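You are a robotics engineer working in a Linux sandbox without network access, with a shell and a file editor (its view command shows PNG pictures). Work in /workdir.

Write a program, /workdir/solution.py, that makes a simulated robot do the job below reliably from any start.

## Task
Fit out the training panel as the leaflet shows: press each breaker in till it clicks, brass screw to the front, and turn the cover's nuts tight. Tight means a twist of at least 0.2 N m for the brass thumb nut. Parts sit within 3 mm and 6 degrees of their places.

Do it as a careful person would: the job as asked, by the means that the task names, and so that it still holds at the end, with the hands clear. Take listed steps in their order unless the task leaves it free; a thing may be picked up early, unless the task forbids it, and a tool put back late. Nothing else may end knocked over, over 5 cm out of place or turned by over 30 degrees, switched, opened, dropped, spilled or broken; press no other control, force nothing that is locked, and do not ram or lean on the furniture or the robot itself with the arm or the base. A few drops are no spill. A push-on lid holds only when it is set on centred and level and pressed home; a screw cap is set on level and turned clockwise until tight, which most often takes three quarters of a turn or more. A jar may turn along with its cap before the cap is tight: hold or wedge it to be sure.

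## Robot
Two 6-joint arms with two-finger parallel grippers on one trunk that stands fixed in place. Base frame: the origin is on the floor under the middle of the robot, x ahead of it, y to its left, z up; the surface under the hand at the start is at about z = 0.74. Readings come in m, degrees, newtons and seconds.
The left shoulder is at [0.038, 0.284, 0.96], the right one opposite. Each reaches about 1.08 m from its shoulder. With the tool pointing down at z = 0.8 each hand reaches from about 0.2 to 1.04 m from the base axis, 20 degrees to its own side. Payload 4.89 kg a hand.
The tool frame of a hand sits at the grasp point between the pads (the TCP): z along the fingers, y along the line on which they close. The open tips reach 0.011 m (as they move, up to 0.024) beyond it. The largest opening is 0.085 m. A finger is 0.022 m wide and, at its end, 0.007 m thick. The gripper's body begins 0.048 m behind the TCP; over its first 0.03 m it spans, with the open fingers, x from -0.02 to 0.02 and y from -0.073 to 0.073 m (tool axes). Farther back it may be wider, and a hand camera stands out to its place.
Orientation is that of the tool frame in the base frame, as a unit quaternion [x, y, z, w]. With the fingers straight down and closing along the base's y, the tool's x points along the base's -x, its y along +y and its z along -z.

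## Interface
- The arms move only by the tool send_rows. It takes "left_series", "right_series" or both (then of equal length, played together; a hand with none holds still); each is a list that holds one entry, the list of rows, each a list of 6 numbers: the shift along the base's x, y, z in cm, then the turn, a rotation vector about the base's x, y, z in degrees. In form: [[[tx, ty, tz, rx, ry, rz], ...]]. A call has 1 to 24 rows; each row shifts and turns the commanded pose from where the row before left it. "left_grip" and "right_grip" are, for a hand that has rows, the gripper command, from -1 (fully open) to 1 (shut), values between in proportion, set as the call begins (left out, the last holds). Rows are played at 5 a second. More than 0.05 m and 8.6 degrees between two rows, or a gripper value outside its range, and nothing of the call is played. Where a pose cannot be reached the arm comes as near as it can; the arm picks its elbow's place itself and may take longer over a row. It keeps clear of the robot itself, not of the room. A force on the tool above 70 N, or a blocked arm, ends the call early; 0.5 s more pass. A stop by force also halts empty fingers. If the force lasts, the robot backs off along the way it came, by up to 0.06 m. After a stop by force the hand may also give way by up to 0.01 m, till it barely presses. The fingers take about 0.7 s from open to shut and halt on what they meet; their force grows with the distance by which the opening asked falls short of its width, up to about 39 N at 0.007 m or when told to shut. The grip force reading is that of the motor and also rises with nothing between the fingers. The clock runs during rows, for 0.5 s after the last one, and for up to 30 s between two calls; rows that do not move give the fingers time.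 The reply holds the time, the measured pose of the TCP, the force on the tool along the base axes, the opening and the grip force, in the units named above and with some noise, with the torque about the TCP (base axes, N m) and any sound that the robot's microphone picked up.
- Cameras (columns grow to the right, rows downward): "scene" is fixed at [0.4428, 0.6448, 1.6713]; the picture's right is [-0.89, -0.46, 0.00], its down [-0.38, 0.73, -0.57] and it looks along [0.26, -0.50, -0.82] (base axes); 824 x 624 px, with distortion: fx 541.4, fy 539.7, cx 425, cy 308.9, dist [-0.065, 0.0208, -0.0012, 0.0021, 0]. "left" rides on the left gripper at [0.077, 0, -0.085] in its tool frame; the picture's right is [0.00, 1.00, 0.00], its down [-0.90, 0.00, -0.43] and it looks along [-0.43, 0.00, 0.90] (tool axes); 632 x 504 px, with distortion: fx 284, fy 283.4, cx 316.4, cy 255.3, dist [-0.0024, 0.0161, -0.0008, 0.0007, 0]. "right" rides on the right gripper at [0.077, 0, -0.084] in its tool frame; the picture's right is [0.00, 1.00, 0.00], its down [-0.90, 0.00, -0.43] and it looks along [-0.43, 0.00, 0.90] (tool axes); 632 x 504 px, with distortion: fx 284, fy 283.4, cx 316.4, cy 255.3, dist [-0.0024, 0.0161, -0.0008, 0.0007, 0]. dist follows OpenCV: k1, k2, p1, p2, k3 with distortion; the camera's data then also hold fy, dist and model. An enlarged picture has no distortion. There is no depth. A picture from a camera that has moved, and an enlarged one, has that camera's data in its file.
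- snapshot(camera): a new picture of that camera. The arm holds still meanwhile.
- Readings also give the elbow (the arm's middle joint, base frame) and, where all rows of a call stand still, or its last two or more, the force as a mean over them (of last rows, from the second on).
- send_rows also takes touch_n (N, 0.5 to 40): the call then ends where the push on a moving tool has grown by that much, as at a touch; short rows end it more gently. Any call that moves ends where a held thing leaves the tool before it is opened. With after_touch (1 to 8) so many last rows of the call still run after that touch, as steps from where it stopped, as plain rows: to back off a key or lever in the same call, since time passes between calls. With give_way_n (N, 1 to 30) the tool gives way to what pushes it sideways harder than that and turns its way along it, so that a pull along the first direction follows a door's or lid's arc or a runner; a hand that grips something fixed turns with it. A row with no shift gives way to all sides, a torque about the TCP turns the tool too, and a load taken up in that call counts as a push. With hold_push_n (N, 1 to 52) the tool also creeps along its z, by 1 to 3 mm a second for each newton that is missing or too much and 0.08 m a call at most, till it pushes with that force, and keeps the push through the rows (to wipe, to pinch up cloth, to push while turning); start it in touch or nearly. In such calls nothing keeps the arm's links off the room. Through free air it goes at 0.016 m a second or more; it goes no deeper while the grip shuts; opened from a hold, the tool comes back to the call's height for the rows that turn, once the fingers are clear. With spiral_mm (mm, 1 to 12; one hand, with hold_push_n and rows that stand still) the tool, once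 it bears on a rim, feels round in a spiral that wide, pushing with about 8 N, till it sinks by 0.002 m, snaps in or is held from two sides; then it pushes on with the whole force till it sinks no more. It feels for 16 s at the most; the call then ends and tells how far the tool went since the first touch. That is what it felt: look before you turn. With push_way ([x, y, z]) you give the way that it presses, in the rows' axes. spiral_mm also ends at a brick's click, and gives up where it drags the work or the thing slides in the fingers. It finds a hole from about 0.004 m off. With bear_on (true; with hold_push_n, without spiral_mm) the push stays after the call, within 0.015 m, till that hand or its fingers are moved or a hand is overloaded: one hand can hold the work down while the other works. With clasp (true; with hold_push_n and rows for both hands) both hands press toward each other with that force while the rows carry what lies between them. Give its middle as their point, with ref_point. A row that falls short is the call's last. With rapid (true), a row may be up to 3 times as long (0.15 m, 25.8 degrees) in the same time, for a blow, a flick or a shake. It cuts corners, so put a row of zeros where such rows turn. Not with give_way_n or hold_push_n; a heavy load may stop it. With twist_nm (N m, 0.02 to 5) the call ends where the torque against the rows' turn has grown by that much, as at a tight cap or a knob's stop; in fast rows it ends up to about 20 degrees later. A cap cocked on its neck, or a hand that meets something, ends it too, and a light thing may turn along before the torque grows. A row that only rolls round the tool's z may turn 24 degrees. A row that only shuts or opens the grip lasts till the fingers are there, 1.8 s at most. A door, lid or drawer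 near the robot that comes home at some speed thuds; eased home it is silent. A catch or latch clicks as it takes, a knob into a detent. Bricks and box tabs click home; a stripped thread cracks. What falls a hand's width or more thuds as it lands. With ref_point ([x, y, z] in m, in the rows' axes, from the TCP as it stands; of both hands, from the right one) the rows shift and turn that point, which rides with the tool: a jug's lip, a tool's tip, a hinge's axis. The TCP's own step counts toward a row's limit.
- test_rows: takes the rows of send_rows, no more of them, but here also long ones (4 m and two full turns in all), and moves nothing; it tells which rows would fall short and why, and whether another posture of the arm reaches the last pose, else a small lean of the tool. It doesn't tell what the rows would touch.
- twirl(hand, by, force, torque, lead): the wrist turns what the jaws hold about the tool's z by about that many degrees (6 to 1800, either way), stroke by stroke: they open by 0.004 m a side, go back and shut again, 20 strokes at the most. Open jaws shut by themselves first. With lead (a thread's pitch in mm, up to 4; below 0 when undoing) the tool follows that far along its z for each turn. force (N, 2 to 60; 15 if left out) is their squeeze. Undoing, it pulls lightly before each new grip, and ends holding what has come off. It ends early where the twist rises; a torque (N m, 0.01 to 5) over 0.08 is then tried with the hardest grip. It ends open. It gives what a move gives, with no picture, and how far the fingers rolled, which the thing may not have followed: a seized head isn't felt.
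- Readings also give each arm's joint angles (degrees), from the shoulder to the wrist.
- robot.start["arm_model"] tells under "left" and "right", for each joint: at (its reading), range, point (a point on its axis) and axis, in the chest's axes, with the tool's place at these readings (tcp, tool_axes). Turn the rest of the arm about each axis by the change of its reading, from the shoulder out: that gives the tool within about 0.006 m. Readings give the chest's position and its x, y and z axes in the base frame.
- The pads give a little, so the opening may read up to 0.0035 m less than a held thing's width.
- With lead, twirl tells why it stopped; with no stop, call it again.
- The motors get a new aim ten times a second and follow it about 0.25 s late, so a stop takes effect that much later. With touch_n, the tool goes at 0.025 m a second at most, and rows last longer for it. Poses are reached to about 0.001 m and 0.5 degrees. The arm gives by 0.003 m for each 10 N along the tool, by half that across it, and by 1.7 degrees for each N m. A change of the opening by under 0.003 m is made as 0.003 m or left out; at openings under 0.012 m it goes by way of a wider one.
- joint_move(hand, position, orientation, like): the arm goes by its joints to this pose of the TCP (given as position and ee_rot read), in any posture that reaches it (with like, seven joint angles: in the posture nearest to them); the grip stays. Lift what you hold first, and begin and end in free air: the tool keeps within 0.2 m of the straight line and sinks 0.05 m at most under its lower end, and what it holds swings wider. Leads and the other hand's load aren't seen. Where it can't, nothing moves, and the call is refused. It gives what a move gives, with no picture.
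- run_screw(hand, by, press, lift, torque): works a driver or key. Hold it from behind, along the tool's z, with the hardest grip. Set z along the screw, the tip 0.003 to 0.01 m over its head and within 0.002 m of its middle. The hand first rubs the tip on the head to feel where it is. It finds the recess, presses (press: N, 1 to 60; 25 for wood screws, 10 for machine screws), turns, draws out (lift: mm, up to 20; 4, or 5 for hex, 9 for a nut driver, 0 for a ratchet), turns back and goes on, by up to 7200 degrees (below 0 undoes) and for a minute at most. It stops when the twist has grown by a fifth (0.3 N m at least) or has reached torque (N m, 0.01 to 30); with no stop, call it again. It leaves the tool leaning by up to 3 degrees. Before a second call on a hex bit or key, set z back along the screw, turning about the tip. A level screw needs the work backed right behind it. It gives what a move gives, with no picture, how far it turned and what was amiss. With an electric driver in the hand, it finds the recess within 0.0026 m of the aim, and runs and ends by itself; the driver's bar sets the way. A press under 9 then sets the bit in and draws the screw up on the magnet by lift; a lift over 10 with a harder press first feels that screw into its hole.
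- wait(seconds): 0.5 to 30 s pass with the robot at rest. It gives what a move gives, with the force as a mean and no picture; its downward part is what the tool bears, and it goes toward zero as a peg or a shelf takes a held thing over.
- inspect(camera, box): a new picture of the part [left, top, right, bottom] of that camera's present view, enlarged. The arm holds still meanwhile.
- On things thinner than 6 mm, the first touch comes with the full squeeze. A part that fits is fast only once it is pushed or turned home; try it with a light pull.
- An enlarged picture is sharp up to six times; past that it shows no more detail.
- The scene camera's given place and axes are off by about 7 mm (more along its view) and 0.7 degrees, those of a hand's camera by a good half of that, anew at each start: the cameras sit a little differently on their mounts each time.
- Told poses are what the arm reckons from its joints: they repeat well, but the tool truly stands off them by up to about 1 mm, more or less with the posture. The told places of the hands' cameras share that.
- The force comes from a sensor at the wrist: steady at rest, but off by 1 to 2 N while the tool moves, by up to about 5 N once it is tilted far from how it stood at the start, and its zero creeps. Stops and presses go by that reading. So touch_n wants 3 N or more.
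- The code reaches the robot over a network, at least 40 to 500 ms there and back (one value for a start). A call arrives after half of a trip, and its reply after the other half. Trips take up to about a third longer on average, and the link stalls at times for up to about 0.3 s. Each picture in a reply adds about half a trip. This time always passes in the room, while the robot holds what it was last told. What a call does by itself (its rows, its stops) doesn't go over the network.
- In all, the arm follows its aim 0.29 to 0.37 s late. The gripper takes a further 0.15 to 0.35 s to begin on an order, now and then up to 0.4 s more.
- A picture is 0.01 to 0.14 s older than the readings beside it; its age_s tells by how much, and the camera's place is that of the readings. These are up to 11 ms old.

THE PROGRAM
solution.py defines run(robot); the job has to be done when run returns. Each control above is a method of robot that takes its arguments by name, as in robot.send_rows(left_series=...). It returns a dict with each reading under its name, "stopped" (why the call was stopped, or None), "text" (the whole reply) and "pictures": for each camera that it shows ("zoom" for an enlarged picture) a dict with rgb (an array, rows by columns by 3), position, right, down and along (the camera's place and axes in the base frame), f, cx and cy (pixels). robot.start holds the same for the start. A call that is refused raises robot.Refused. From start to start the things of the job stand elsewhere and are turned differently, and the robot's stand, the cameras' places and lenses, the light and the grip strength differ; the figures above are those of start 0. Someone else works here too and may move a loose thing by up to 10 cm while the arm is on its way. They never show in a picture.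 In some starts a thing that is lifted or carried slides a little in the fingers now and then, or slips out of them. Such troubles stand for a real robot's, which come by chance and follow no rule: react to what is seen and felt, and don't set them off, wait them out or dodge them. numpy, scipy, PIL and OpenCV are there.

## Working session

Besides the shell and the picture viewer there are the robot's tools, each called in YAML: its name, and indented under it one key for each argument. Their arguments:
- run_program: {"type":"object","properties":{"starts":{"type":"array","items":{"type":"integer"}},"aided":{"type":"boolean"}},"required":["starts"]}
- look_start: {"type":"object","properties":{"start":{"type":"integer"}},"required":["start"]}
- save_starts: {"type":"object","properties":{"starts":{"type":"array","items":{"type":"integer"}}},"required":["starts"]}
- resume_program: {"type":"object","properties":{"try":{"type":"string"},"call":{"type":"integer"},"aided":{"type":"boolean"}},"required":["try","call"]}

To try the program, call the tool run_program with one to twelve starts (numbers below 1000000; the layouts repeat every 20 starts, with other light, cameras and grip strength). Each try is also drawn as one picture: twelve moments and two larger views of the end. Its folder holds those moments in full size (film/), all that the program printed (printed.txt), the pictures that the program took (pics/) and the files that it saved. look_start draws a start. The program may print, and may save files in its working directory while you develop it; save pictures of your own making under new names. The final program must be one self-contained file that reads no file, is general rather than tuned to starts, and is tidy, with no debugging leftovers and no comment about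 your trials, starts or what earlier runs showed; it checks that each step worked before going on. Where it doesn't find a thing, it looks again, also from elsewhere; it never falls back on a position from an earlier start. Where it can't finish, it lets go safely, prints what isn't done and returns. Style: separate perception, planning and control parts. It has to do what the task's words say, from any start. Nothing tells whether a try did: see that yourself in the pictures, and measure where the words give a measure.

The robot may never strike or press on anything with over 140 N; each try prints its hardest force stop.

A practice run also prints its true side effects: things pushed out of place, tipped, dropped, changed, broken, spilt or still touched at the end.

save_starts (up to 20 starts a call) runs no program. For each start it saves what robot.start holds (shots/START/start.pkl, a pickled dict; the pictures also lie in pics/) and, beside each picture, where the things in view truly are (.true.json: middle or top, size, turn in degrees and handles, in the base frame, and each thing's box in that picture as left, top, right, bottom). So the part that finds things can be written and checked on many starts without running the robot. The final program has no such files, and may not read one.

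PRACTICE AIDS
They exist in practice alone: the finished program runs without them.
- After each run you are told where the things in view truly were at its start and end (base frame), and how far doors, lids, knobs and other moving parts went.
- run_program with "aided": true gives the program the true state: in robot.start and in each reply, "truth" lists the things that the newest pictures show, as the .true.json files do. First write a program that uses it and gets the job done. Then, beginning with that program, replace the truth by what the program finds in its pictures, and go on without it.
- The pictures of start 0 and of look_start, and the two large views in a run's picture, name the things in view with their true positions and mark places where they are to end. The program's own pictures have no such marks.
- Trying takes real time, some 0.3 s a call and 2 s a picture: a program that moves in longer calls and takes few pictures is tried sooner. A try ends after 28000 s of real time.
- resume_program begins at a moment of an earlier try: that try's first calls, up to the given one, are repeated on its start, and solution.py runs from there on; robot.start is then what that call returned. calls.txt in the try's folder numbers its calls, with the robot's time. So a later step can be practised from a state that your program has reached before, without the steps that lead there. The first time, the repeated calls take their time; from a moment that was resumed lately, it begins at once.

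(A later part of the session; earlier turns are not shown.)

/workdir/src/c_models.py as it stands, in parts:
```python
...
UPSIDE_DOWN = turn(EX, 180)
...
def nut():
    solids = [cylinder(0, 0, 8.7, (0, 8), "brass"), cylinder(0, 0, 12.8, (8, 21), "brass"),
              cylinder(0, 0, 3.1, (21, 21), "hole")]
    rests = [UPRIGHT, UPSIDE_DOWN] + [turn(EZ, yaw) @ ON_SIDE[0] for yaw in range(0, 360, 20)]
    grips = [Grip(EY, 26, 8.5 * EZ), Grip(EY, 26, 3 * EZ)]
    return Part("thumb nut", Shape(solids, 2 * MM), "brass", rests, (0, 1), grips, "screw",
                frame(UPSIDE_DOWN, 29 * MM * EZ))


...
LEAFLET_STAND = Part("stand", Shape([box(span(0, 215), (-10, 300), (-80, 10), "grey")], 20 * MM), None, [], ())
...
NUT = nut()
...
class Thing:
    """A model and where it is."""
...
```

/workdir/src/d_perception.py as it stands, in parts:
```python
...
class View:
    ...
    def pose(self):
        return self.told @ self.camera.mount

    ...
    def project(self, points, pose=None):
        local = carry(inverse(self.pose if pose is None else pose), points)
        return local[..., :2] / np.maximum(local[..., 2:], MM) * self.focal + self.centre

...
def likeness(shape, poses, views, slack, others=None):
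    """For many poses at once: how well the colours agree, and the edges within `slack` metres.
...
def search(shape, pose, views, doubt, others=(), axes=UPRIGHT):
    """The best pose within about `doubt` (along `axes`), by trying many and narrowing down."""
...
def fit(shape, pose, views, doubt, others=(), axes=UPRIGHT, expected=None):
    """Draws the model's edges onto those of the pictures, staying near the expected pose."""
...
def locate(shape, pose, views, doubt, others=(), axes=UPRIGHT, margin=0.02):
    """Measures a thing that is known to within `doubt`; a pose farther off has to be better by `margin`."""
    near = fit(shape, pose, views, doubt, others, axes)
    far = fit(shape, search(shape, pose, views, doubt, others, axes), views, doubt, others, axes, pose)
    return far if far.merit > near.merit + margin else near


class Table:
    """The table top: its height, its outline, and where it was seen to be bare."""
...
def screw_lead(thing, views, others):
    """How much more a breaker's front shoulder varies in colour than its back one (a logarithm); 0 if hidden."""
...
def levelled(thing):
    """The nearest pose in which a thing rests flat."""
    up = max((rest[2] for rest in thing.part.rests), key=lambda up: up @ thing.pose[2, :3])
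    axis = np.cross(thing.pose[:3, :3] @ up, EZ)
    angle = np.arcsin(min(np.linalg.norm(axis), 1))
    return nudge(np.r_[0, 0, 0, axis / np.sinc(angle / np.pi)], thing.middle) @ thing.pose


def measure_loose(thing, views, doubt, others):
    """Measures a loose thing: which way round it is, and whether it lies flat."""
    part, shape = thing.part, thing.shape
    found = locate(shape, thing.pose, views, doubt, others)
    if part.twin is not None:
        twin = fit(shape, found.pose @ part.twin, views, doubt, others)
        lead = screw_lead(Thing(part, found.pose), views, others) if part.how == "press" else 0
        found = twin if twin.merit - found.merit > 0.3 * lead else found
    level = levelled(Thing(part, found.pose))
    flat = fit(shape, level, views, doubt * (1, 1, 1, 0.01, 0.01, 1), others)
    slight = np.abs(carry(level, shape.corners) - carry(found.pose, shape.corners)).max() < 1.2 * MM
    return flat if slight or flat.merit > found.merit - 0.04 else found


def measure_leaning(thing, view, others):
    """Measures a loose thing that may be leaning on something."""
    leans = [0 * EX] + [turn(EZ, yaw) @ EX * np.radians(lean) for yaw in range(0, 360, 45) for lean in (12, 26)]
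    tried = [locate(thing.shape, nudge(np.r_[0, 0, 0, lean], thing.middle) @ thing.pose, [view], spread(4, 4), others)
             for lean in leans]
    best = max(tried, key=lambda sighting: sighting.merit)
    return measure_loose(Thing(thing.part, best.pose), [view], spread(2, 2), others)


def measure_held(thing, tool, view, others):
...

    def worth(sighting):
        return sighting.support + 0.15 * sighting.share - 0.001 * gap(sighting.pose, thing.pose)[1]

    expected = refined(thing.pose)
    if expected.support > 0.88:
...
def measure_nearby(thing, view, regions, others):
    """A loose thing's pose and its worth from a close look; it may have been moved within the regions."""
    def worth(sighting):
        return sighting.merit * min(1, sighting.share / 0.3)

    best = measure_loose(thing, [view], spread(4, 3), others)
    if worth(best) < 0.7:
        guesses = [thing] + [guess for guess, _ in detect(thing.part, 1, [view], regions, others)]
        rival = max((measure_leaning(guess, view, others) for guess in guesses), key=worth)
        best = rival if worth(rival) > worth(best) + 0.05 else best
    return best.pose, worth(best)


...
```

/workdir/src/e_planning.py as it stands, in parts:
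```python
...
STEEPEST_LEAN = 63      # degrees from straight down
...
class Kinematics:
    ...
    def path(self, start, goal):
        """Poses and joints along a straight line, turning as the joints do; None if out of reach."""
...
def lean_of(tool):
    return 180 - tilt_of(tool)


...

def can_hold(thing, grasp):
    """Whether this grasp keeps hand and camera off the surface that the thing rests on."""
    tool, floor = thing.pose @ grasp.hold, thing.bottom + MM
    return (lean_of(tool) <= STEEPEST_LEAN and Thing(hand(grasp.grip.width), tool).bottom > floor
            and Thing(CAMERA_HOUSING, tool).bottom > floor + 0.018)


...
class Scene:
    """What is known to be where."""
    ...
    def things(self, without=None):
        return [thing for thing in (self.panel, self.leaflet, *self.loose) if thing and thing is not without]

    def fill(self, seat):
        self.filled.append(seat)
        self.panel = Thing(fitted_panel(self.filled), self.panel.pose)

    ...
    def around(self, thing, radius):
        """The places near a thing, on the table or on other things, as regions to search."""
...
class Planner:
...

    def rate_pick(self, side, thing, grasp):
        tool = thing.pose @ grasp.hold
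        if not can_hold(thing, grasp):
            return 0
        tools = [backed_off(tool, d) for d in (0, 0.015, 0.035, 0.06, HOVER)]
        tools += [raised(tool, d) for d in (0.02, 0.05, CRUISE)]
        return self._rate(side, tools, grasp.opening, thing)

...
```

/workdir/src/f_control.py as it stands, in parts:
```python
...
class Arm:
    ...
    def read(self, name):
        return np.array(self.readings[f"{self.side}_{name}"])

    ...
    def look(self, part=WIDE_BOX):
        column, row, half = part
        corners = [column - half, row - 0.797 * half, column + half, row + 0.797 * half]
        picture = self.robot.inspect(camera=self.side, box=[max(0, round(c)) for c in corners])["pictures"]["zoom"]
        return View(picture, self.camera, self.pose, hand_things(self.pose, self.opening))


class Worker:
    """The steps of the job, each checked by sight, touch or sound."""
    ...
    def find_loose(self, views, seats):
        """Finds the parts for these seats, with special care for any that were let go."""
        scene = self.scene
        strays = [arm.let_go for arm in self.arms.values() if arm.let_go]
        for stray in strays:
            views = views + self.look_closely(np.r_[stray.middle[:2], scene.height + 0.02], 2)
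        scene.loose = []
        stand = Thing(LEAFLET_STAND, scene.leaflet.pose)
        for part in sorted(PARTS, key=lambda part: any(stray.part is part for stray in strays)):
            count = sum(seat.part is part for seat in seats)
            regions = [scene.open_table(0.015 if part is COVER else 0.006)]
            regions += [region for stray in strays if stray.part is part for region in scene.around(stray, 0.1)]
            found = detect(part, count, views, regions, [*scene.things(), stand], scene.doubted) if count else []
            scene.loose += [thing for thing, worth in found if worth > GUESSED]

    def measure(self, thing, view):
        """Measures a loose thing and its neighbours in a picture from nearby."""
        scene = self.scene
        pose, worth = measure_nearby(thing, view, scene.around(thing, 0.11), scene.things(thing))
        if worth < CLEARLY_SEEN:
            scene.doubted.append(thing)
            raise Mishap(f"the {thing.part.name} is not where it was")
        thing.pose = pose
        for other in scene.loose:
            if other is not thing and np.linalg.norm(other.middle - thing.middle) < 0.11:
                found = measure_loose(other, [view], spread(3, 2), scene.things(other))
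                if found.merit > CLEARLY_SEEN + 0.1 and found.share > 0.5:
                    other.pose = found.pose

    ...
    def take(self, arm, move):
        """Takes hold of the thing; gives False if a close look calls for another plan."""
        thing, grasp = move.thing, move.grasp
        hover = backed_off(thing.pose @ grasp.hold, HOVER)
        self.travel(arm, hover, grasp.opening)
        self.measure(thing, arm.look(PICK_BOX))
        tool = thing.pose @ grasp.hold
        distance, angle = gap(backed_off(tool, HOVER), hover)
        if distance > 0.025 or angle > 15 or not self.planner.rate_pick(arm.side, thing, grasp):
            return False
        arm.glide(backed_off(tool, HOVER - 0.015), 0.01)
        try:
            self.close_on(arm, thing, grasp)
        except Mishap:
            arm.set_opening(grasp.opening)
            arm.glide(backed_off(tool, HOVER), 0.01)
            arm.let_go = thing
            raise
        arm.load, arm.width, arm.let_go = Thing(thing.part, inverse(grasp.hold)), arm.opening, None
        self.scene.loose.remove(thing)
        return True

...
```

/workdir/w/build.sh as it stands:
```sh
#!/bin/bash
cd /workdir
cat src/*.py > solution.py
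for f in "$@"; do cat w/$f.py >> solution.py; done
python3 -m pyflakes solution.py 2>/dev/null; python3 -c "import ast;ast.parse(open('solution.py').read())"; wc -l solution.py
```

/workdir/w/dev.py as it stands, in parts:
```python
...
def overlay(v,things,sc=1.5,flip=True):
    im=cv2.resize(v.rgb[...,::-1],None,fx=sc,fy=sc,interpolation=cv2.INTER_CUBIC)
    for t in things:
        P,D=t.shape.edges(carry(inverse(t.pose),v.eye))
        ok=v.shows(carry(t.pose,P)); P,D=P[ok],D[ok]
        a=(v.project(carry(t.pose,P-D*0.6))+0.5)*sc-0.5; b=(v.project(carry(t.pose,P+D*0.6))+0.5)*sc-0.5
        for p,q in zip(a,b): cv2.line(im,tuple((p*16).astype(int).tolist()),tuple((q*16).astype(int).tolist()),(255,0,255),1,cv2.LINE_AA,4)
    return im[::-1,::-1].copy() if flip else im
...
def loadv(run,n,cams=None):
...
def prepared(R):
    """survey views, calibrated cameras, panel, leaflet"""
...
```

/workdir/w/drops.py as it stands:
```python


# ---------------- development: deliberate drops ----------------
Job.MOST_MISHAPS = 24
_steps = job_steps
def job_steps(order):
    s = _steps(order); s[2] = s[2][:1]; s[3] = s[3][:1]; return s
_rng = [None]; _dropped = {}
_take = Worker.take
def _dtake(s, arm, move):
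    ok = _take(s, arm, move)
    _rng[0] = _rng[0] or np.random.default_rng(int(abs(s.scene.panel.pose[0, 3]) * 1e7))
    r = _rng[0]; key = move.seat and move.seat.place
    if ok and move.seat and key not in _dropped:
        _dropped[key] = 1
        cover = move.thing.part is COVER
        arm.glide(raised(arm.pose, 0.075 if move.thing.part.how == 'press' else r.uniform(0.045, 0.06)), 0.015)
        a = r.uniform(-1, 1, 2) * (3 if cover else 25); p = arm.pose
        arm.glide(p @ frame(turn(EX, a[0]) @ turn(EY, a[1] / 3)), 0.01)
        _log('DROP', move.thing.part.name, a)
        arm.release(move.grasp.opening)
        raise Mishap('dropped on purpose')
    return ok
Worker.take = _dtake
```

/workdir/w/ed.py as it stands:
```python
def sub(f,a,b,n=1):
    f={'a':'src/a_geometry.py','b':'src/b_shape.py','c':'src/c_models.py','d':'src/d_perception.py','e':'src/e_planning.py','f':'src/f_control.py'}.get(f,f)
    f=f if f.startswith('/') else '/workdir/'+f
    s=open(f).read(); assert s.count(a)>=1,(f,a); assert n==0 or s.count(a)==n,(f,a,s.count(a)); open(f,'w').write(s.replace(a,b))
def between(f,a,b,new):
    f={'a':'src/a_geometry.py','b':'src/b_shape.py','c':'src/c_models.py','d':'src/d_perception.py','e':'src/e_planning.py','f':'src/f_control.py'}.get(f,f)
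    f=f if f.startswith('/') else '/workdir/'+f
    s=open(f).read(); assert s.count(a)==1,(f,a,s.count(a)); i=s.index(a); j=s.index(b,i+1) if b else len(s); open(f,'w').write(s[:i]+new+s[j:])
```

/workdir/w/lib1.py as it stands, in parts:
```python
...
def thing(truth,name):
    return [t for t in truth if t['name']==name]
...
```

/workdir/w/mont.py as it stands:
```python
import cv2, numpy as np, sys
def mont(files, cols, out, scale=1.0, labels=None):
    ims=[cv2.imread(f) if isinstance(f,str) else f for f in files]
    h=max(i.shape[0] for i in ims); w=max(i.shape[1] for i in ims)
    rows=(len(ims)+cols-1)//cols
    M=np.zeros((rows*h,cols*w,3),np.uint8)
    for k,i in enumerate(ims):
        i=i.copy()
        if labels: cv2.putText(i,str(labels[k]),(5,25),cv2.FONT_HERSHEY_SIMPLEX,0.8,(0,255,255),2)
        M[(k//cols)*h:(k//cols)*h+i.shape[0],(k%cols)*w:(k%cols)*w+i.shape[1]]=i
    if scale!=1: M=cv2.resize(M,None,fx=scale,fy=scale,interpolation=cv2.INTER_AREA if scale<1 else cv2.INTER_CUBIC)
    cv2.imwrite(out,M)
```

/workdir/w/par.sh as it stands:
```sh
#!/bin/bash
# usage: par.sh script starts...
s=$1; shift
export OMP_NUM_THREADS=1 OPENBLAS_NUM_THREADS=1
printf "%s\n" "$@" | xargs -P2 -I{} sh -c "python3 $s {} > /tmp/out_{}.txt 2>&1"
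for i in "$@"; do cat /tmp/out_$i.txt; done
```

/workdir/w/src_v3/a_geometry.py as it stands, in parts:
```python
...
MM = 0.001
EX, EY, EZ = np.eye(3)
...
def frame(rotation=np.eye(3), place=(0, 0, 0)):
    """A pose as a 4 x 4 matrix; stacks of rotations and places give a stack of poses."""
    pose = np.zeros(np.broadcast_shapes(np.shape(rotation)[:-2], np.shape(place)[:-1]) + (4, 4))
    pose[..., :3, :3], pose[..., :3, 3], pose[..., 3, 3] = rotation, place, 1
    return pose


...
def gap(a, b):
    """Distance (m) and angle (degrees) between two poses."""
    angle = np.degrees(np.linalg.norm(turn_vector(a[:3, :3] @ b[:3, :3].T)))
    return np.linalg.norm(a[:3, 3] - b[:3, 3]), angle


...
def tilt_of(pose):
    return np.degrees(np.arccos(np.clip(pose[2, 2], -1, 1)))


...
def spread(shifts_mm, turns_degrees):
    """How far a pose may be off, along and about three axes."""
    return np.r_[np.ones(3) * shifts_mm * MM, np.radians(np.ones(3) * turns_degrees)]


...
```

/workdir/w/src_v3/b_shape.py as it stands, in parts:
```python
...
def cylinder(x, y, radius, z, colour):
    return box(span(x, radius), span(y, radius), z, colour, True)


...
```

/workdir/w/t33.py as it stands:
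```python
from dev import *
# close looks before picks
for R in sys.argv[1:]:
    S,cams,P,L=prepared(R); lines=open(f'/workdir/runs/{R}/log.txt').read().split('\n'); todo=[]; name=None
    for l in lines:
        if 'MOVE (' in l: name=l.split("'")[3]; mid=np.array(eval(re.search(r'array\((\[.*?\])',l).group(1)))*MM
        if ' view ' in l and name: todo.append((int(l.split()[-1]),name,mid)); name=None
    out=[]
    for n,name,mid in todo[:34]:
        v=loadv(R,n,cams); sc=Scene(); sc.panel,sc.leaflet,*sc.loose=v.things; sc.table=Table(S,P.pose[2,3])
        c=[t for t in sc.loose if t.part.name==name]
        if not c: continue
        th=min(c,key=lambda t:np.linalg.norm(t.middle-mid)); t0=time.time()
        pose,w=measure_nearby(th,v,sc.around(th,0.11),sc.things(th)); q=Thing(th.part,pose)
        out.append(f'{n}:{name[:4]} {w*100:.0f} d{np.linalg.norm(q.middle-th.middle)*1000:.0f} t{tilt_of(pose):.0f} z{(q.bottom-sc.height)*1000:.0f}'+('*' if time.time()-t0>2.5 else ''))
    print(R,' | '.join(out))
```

```bash
cd /workdir/w && cat > t34.py <<'E'
from dev import *
R='012_start23'
S,cams,P,L=prepared(R); ims=[]
for n in (135,152,178):
    v=loadv(R,n,cams); sc=Scene(); sc.panel,sc.leaflet,*sc.loose=v.things; sc.table=Table(S,P.pose[2,3])
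    c=[t for t in sc.loose if t.part is NUT]
    th=min(c,key=lambda t:np.linalg.norm(v.project(t.middle)/v.size-0.5))
    others=sc.things(th)
    a=locate(NUT.shape,th.pose,[v],spread(4,3),others)
    print(n,'prior',th.middle,tilt_of(th.pose),'bottom',(th.bottom-sc.height)*1000)
    def show(tag,s):
        q=Thing(NUT,s.pose); print('  ',tag,f'{s.merit:.2f} {s.support:.2f}',q.middle*1000,round(tilt_of(s.pose)),round((q.bottom-sc.height)*1000,1), likeness(NUT.shape,s.pose[None],[v],MM,others).ravel()); return q
    qs=[show('locate',a)]
    for off in (29,21,25):
        qs.append(show(f'twin{off}',fit(NUT.shape,a.pose@frame(UPSIDE_DOWN,off*MM*EZ),[v],spread(4,3),others)))
    qs.append(show('twinloc',locate(NUT.shape,a.pose@NUT.twin,[v],spread(4,3),others)))
    u,w=v.project(th.middle).astype(int)
    def crop(im): return im[max(0,(w-60)*3):(w+60)*3,max(0,(u-60)*3):(u+60)*3][::-1,::-1]
    ims+=[crop(overlay(v,[],3,False))]+[crop(overlay(v,[q],3,False)) for q in (qs[0],qs[1],qs[-1])]
cv2.imwrite('o.png',np.vstack([np.hstack([cv2.resize(i,(330,330)) for i in ims[k:k+4]]) for k in range(0,12,4)]))
E
python3 t34.py
```

```text
135 prior [0.812 0.316 0.758] 179.99880418127228 bottom 7.53044711061146
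   locate 0.78 0.78 [812.417 316.573 758.973] 178 8.1 [0.995 0.635]
   twin29 0.70 0.71 [812.06  316.484 752.095] 4 1.1 [0.991 0.498]
   twin21 0.48 0.50 [810.496 316.308 757.167] 2 6.5 [0.954 0.359]
   twin25 0.47 0.49 [808.569 316.048 756.942] 6 5.7 [0.952 0.575]
   twinloc 0.73 0.74 [812.43  316.574 751.578] 3 0.7 [0.993 0.516]
152 prior [0.503 0.206 0.74 ] 0.000282481690895508 bottom -10.870380297850701
   locate 0.78 0.83 [504.546 204.378 741.795] 1 -8.7 [0.924 0.706]
   twin29 0.66 0.83 [504.348 204.477 750.453] 180 -0.0 [0.743 0.759]
   twin21 0.36 0.50 [504.729 204.252 737.187] 177 -13.8 [0.665 0.461]
   twin25 0.66 0.83 [504.376 204.463 750.366] 180 -0.1 [0.743 0.761]
   twinloc 0.66 0.83 [504.348 204.477 750.453] 180 -0.0 [0.743 0.759]
178 prior [0.562 0.068 0.801] 0.0005474633359761191 bottom 50.264406770377136
   locate 0.86 0.94 [562.783  69.623 799.947] 1 49.3 [0.896 0.867]
   twin29 0.78 0.94 [562.132  69.176 809.711] 179 59.1 [0.785 0.907]
   twin21 0.54 0.59 [561.813  68.844 797.789] 176 46.6 [0.905 0.603]
   twin25 0.79 0.94 [562.729  69.404 808.373] 179 57.7 [0.805 0.926]
   twinloc 0.78 0.94 [562.132  69.176 809.711] 179 59.1 [0.785 0.907]
```

View /workdir/w/o.png

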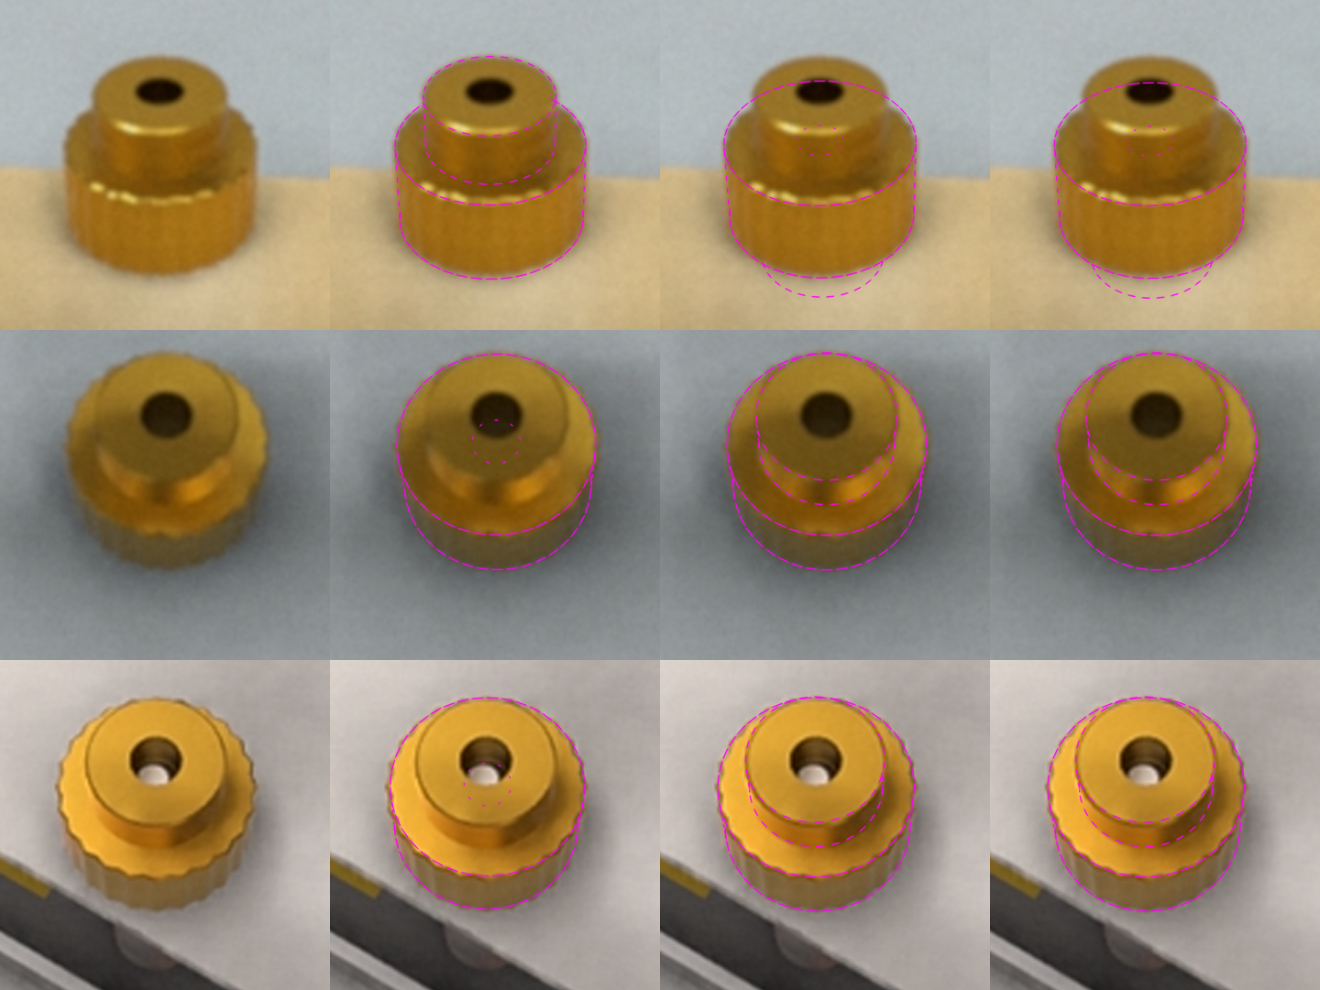

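```bash
cd /workdir/w && python3 - <<'E'
from ed import *
sub('c','''    solids = [cylinder(0, 0, 8.7, (0, 8), "brass"), cylinder(0, 0, 12.8, (8, 21), "brass"),
              cylinder(0, 0, 3.1, (21, 21), "hole")]
''','''    solids = [cylinder(0, 0, 8.7, (0, 8), "brass"), cylinder(0, 0, 12.8, (8, 21), "brass")]
    solids += [cylinder(0, 0, 3.1, (z, z), "hole") for z in (0, 21)]
''')
E
cat > t35.py <<'E'
from dev import *
# nut: upright against upside down in close looks
for R in sys.argv[1:]:
    S,cams,P,L=prepared(R); lines=open(f'/workdir/runs/{R}/log.txt').read().split('\n'); todo=[]; name=None
    for l in lines:
        if 'MOVE (' in l: name=l.split("'")[3]; mid=np.array(eval(re.search(r'array\((\[.*?\])',l).group(1)))*MM
        if ' view ' in l and name: todo.append((int(l.split()[-1]),name,mid)); name=None
    out=[]
    for n,name,mid in [t for t in todo if t[1]=='thumb nut'][:8]:
        v=loadv(R,n,cams); sc=Scene(); sc.panel,sc.leaflet,*sc.loose=v.things
        c=[t for t in sc.loose if t.part.name==name]
        th=min(c,key=lambda t:np.linalg.norm(t.middle-mid)); o=sc.things(th)
        a=locate(NUT.shape,th.pose,[v],spread(4,3),o); b=fit(NUT.shape,a.pose@NUT.twin,[v],spread(4,3),o)
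        if tilt_of(a.pose)>tilt_of(b.pose): a,b=b,a
        out.append(f'{n}: t{tilt_of(a.pose):.0f} m{a.merit*100:.0f}/{b.merit*100:.0f} s{a.support*100:.0f}/{b.support*100:.0f}')
    print(R,' | '.join(out))
E
./par.sh t35.py 011_start21 011_start26 011_start30 011_start35 012_start23 012_start25 012_start29 012_start34
```

```text
011_start21 83: t2 m89/61 s89/61 | 87: t2 m89/60 s89/60
011_start26 76: t1 m90/57 s90/57 | 80: t2 m88/54 s89/54
011_start30 74: t2 m89/54 s89/54 | 78: t2 m91/58 s91/58
011_start35 74: t2 m89/56 s89/56 | 78: t1 m90/57 s90/57
012_start23 120: t2 m88/56 s89/56 | 131: t2 m89/57 s89/57 | 135: t4 m69/80 s71/81 | 137: t89 m51/90 s57/93 | 139: t1 m80/42 s84/56 | 152: t1 m78/61 s83/84 | 178: t1 m91/72 s97/92 | 191: t1 m89/73 s95/92
012_start25 170: t2 m91/60 s91/60 | 180: t2 m91/59 s91/59 | 184: t4 m57/50 s57/54 | 185: t91 m55/89 s58/89 | 187: t1 m82/42 s87/60 | 197: t88 m89/59 s91/62 | 199: t1 m88/47 s93/64
012_start29 109: t2 m86/55 s86/55 | 119: t1 m90/57 s90/57 | 123: t2 m90/58 s90/58 | 134: t1 m90/57 s91/57
012_start34 125: t1 m92/61 s92/61 | 136: t2 m92/58 s92/59 | 140: t1 m91/58 s91/58 | 151: t1 m91/53 s91/53 | 161: t1 m92/58 s92/58
```

```bash
cd /workdir/w && python3 - <<'E'
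from ed import *
between('d','def measure_loose(','def measure_leaning(','''def right_way_round(part, found, views, doubt, others):
    """A sighting or its twin. From above, an upturned nut shows all the edges of an upright one, and more."""
    twin = fit(part.shape, found.pose @ part.twin, views, doubt, others)
    if part is NUT:
        return twin if twin.support - found.support > 0.13 * twin.pose[2, 2] else found
    return twin if twin.merit - found.merit > 0.3 * screw_lead(Thing(part, found.pose), views, others) else found


def measure_loose(thing, views, doubt, others):
    """Measures a loose thing: which way round it is, and whether it lies flat."""
    part, shape = thing.part, thing.shape
    found = locate(shape, thing.pose, views, doubt, others)
    if part.twin is not None:
        found = right_way_round(part, found, views, doubt, others)
    level = levelled(Thing(part, found.pose))
    flat = fit(shape, level, views, doubt * (1, 1, 1, 0.01, 0.01, 1), others)
    slight = gap(level, found.pose)[1] < min(np.degrees(2.5 * MM / shape.radius), 4)
    return flat if slight or flat.merit > found.merit - 0.04 else found


''')
sub('e','''def can_hold(thing, grasp):
    """Whether this grasp keeps hand and camera off the surface that the thing rests on."""
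    tool, floor = thing.pose @ grasp.hold, thing.bottom + MM
    return (lean_of(tool) <= STEEPEST_LEAN and''','''def can_hold(thing, grasp, slack=0):
    """Whether this grasp keeps hand and camera off what the thing rests on, to within `slack` mm and degrees."""
    tool, floor = thing.pose @ grasp.hold, thing.bottom + (1 - slack) * MM
    return (lean_of(tool) <= STEEPEST_LEAN + slack and''')
sub('e','''    def rate_pick(self, side, thing, grasp):
        tool = thing.pose @ grasp.hold
        if not can_hold(thing, grasp):''','''    def rate_pick(self, side, thing, grasp, slack=0):
        tool = thing.pose @ grasp.hold
        if not can_hold(thing, grasp, slack):''')
sub('f','not self.planner.rate_pick(arm.side, thing, grasp):','not self.planner.rate_pick(arm.side, thing, grasp, slack=2):')
sub('e','''    def fill(self, seat):''','''    def taken(self, without=None):
        """Where no other part can be: the things, and the room under the leaflet."""
        return [*self.things(without), Thing(LEAFLET_STAND, self.leaflet.pose)]

    def fill(self, seat):''')
sub('f','''        stand = Thing(LEAFLET_STAND, scene.leaflet.pose)
''','')
sub('f','[*scene.things(), stand], scene.doubted)','scene.taken(), scene.doubted)')
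sub('f','scene.around(thing, 0.11), scene.things(thing))','scene.around(thing, 0.11), scene.taken(thing))')
sub('w/t33.py','sc.around(th,0.11),sc.things(th))','sc.around(th,0.11),sc.taken(th))')
sub('w/t33.py','todo[:34]','todo[:44]')
E
./par.sh t33.py 012_start23 012_start24 012_start25 011_start35; cat t23.py
```

```text
012_start23 22:neut 77 d3 t0 z9 | 33:neut 75 d1 t0 z9 | 44:grou 67 d3 t0 z9* | 54:grou 67 d2 t0 z9* | 58:main 78 d6 t90 z7 | 60:main 76 d3 t0 z-1 | 71:main 78 d2 t0 z-2 | 75:red  87 d4 t0 z7 | 86:red  78 d4 t0 z7 | 90:blue 78 d3 t0 z7 | 102:blue 78 d4 t0 z7 | 106:cove 93 d2 t0 z18 | 116:cove 95 d1 t0 z18 | 120:thum 89 d3 t0 z7 | 131:thum 89 d3 t0 z7 | 135:thum 82 d1 t180 z8 | 137:thum 89 d1 t90 z-2 | 139:thum 79 d4 t0 z0 | 152:thum 76 d11 t25 z-19* | 178:thum 74 d9 t180 z59 | 191:thum 76 d8 t180 z58 | 205:thum 76 d8 t180 z58 | 220:thum 65 d10 t180 z60* | 247:thum 69 d9 t180 z60* | 273:thum 85 d11 t180 z59 | 274:thum 67 d7 t180 z60* | 324:thum 74 d7 t180 z58
012_start24 22:neut 81 d2 t0 z-1 | 33:grou 85 d2 t14 z-2 | 43:neut 75 d2 t77 z-2 | 53:neut 76 d26 t77 z-2* | 64:grou 85 d1 t90 z-1 | 65:grou 87 d2 t90 z-2 | 67:grou 87 d3 t90 z-1 | 68:grou 83 d2 t90 z-1 | 70:grou 86 d3 t90 z-1 | 83:grou 88 d1 t90 z-1 | 85:grou 64 d3 t0 z0* | 98:neut 73 d3 t77 z-1* | 170:neut 65 d69 t100 z64* | 171:neut 73 d66 t90 z64* | 172:neut 65 d34 t84 z58* | 173:neut 50 d64 t96 z43* | 183:neut 84 d16 t74 z-0* | 193:neut 84 d12 t74 z-0* | 194:neut 75 d2 t79 z-2 | 195:neut 85 d17 t74 z-0* | 217:neut 55 d76 t98 z58*
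012_start25 49:neut 78 d1 t0 z9 | 59:neut 77 d1 t0 z8 | 63:grou 76 d4 t0 z-0 | 74:grou 67 d5 t105 z6* | 76:grou 87 d4 t90 z-1 | 77:grou 82 d1 t90 z-0 | 79:grou 87 d4 t90 z-1 | 80:grou 81 d2 t90 z0 | 82:grou 88 d5 t90 z-1 | 83:grou 87 d1 t90 z-1 | 85:grou 88 d3 t90 z-1 | 86:grou 84 d1 t92 z-2 | 88:grou 0 d0 t90 z2 | 98:grou 85 d1 t90 z-1 | 100:grou 86 d5 t90 z-1 | 101:grou 86 d1 t92 z-2 | 103:grou 88 d5 t90 z-1 | 104:grou 87 d1 t90 z-1 | 106:grou 89 d3 t90 z-1 | 108:grou 79 d2 t0 z-1 | 112:main 81 d2 t0 z8 | 122:main 82 d3 t0 z8 | 126:red  86 d3 t0 z8 | 136:red  81 d2 t0 z8 | 140:blue 66 d3 t0 z8* | 151:blue 79 d1 t0 z8 | 155:cove 92 d2 t0 z17 | 166:cove 92 d1 t0 z17 | 170:thum 91 d1 t0 z7 | 180:thum 92 d1 t0 z6 | 184:thum 88 d5 t90 z6* | 185:thum 88 d2 t90 z8 | 187:thum 81 d2 t0 z-2 | 197:thum 87 d2 t90 z0 | 199:thum 85 d1 t0 z-2
011_start35 22:neut 85 d1 t0 z7 | 26:grou 73 d3 t8 z1 | 30:main 74 d1 t0 z8 | 35:red  86 d1 t0 z8 | 39:blue 84 d0 t0 z7 | 43:yell 90 d1 t0 z7 | 44:yell 86 d1 t0 z7 | 48:blue 87 d4 t0 z7 | 52:red  86 d4 t0 z8 | 56:yell 86 d1 t0 z7 | 60:blue 86 d4 t0 z8 | 64:red  81 d1 t90 z7 | 66:red  80 d2 t0 z-1 | 70:cove 98 d1 t0 z17 | 74:thum 89 d2 t0 z8 | 78:thum 90 d2 t0 z8
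from dev import *
if __name__=='__main__':
  for R in sys.argv[1:]:
    sc=Scene(); V,cams,sc.panel,sc.leaflet=prepared(R); tr=truth(runstart(R)); sc.table=Table(V,sc.panel.pose[2,3]); out=[]; t0=time.time()
    for part,n in STOCK:
        PER=np.ptp(part.yaws)
        F=detect(part,n+(part in(MAIN,NEUTRAL_BAR,GROUND_BAR,NUT,BREAKERS[2])),V,[sc.open_table(0.015 if part is COVER else 0.006)],sc.things()+[Thing(LEAFLET_STAND,sc.leaflet.pose)])
        T=[t for t in tr if NAMES[t['name']] is part]; txt=[]
        for th,w in F[:n]:
            sc.loose.append(th)
            t=min(T,key=lambda t:np.linalg.norm(t['centre']-th.middle))
            e=np.linalg.norm(t['centre']-th.middle)*1000; y=(yaw_of(th.pose)-t['yaw']+PER/2)%PER-PER/2
            bad=(e>6) or (t['tilt']<45 and abs(y)>4) or (abs(tilt_of(th.pose)-t['tilt'])>6)
            txt.append(f"{w*100:.0f}"+(f"[e{e:.0f} y{y:.0f} t{tilt_of(th.pose):.0f}/{t['tilt']}]" if bad else ''))
        out.append(part.name[:4]+' '+' '.join(txt)+(f'/{F[n][1]*100:.0f}' if len(F)>n else ''))
    pickle.dump([(t.part.name,t.pose) for t in sc.loose],open(f'k/{R}_things.pkl','wb'))
    print(R[:3],runstart(R),f'{time.time()-t0:.0f}s',' | '.join(out))
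```

```bash
cd /workdir/w && python3 - <<'E'
from ed import *
sub('d','''    def worth(sighting):
        return sighting.merit * min(1, sighting.share / 0.3)
''','''    def worth(sighting):
        sunk = Thing(thing.part, sighting.pose).bottom < regions[0].level - 0.011
        return 0 if sunk else sighting.merit * min(1, sighting.share / 0.3)
''')
sub('d','''    """A loose thing's pose and its worth from a close look; it may have been moved within the regions."""''',
'''    """A loose thing's pose and its worth from a close look. It may have been moved within the regions (lowest first)."""''')
E
./par.sh t33.py 012_start23 012_start29; (time ./par.sh t23.py 011_start21 011_start26 011_start30 011_start35 012_start23 012_start25 008_start0 008_start13) 2>&1
```

```text
012_start23 22:neut 77 d3 t0 z9 | 33:neut 75 d1 t0 z9 | 44:grou 67 d3 t0 z9* | 54:grou 67 d2 t0 z9* | 58:main 78 d6 t90 z7 | 60:main 76 d3 t0 z-1 | 71:main 78 d2 t0 z-2 | 75:red  87 d4 t0 z7 | 86:red  78 d4 t0 z7 | 90:blue 78 d3 t0 z7 | 102:blue 78 d4 t0 z7 | 106:cove 93 d2 t0 z18 | 116:cove 95 d1 t0 z18 | 120:thum 89 d3 t0 z7 | 131:thum 89 d3 t0 z7 | 135:thum 82 d1 t180 z8 | 137:thum 89 d1 t90 z-2 | 139:thum 79 d4 t0 z0 | 152:thum 60 d11 t180 z0* | 178:thum 74 d9 t180 z59 | 191:thum 76 d8 t180 z58 | 205:thum 76 d8 t180 z58 | 220:thum 65 d10 t180 z60* | 247:thum 69 d9 t180 z60* | 273:thum 85 d11 t180 z59 | 274:thum 67 d7 t180 z60* | 324:thum 74 d7 t180 z58
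012_start29 22:neut 84 d1 t0 z8 | 33:neut 86 d1 t0 z9 | 37:grou 73 d1 t0 z9 | 47:grou 76 d1 t0 z9 | 51:main 82 d4 t0 z7 | 61:main 78 d1 t0 z8 | 65:red  76 d1 t0 z8 | 76:red  74 d1 t0 z8 | 80:blue 76 d1 t0 z8 | 91:blue 73 d2 t0 z8 | 95:cove 94 d1 t0 z17 | 105:cove 94 d1 t0 z17 | 109:thum 86 d1 t0 z8 | 119:thum 90 d1 t0 z8 | 123:thum 90 d3 t0 z7 | 134:thum 91 d1 t0 z8
011 21 76s cove 91 | red  82 78 75 | blue 79 78 72 | yell 82 74/14 | main 80/25 | grou 64 | thum 94 85/16 | neut 74/44
011 26 70s cove 88 | red  70 67 61 | blue 66 63 59 | yell 72 70/14 | main 61/26 | grou 59 | thum 87 84/33 | neut 59/25
011 30 79s cove 88 | red  76 75 72 | blue 73 67 71 | yell 87 79 | main 71/22 | grou 72 | thum 88 86/25 | neut 72/27
011 35 69s cove 92 | red  87 73 72 | blue 70 62 61 | yell 87 82 | main 73 | grou 72 | thum 87 86/22 | neut 67/25
012 23 77s cove 89 | red  75 74 70 | blue 67 63 59 | yell 72 69/20 | main 73/23 | grou 61 | thum 87 80/26 | neut 58/23
012 25 66s cove 92 | red  74 73 62 | blue 65 72 60 | yell 80 71 | main 66 | grou 72 | thum 86 83/21 | neut 62/25
008 0 71s cove 92 | red  76 73 72 | blue 66 66 65 | yell 82 80/20 | main 76/29 | grou 62 | thum 86 85/24 | neut 66/30
008 13 66s cove 89 | red  78 76 71 | blue 89 64 59 | yell 84 78 | main 73 | grou 72 | thum 89 87/13 | neut 51/29

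real	4m52.766s
user	9m22.116s
sys	0m17.264s
```

```bash
cd /workdir && cp -r src w/src_v4 && python3 - <<'E'
import sys; sys.path.insert(0,'w')
from ed import *
sub('w/drops.py','''    s = _steps(order); s[2] = s[2][:1]; s[3] = s[3][:1]; return s
''','''    s = _steps(order); _spare[:] = s[2][1:] + s[3][1:]; s[2] = s[2][:1]; s[3] = s[3][:1]; return s
_spare = []; _find = Worker.find_loose
Worker.find_loose = lambda s, views, seats: _find(s, views, seats + _spare)
''')
E
w/build.sh debug
```

```text
1884 solution.py
```

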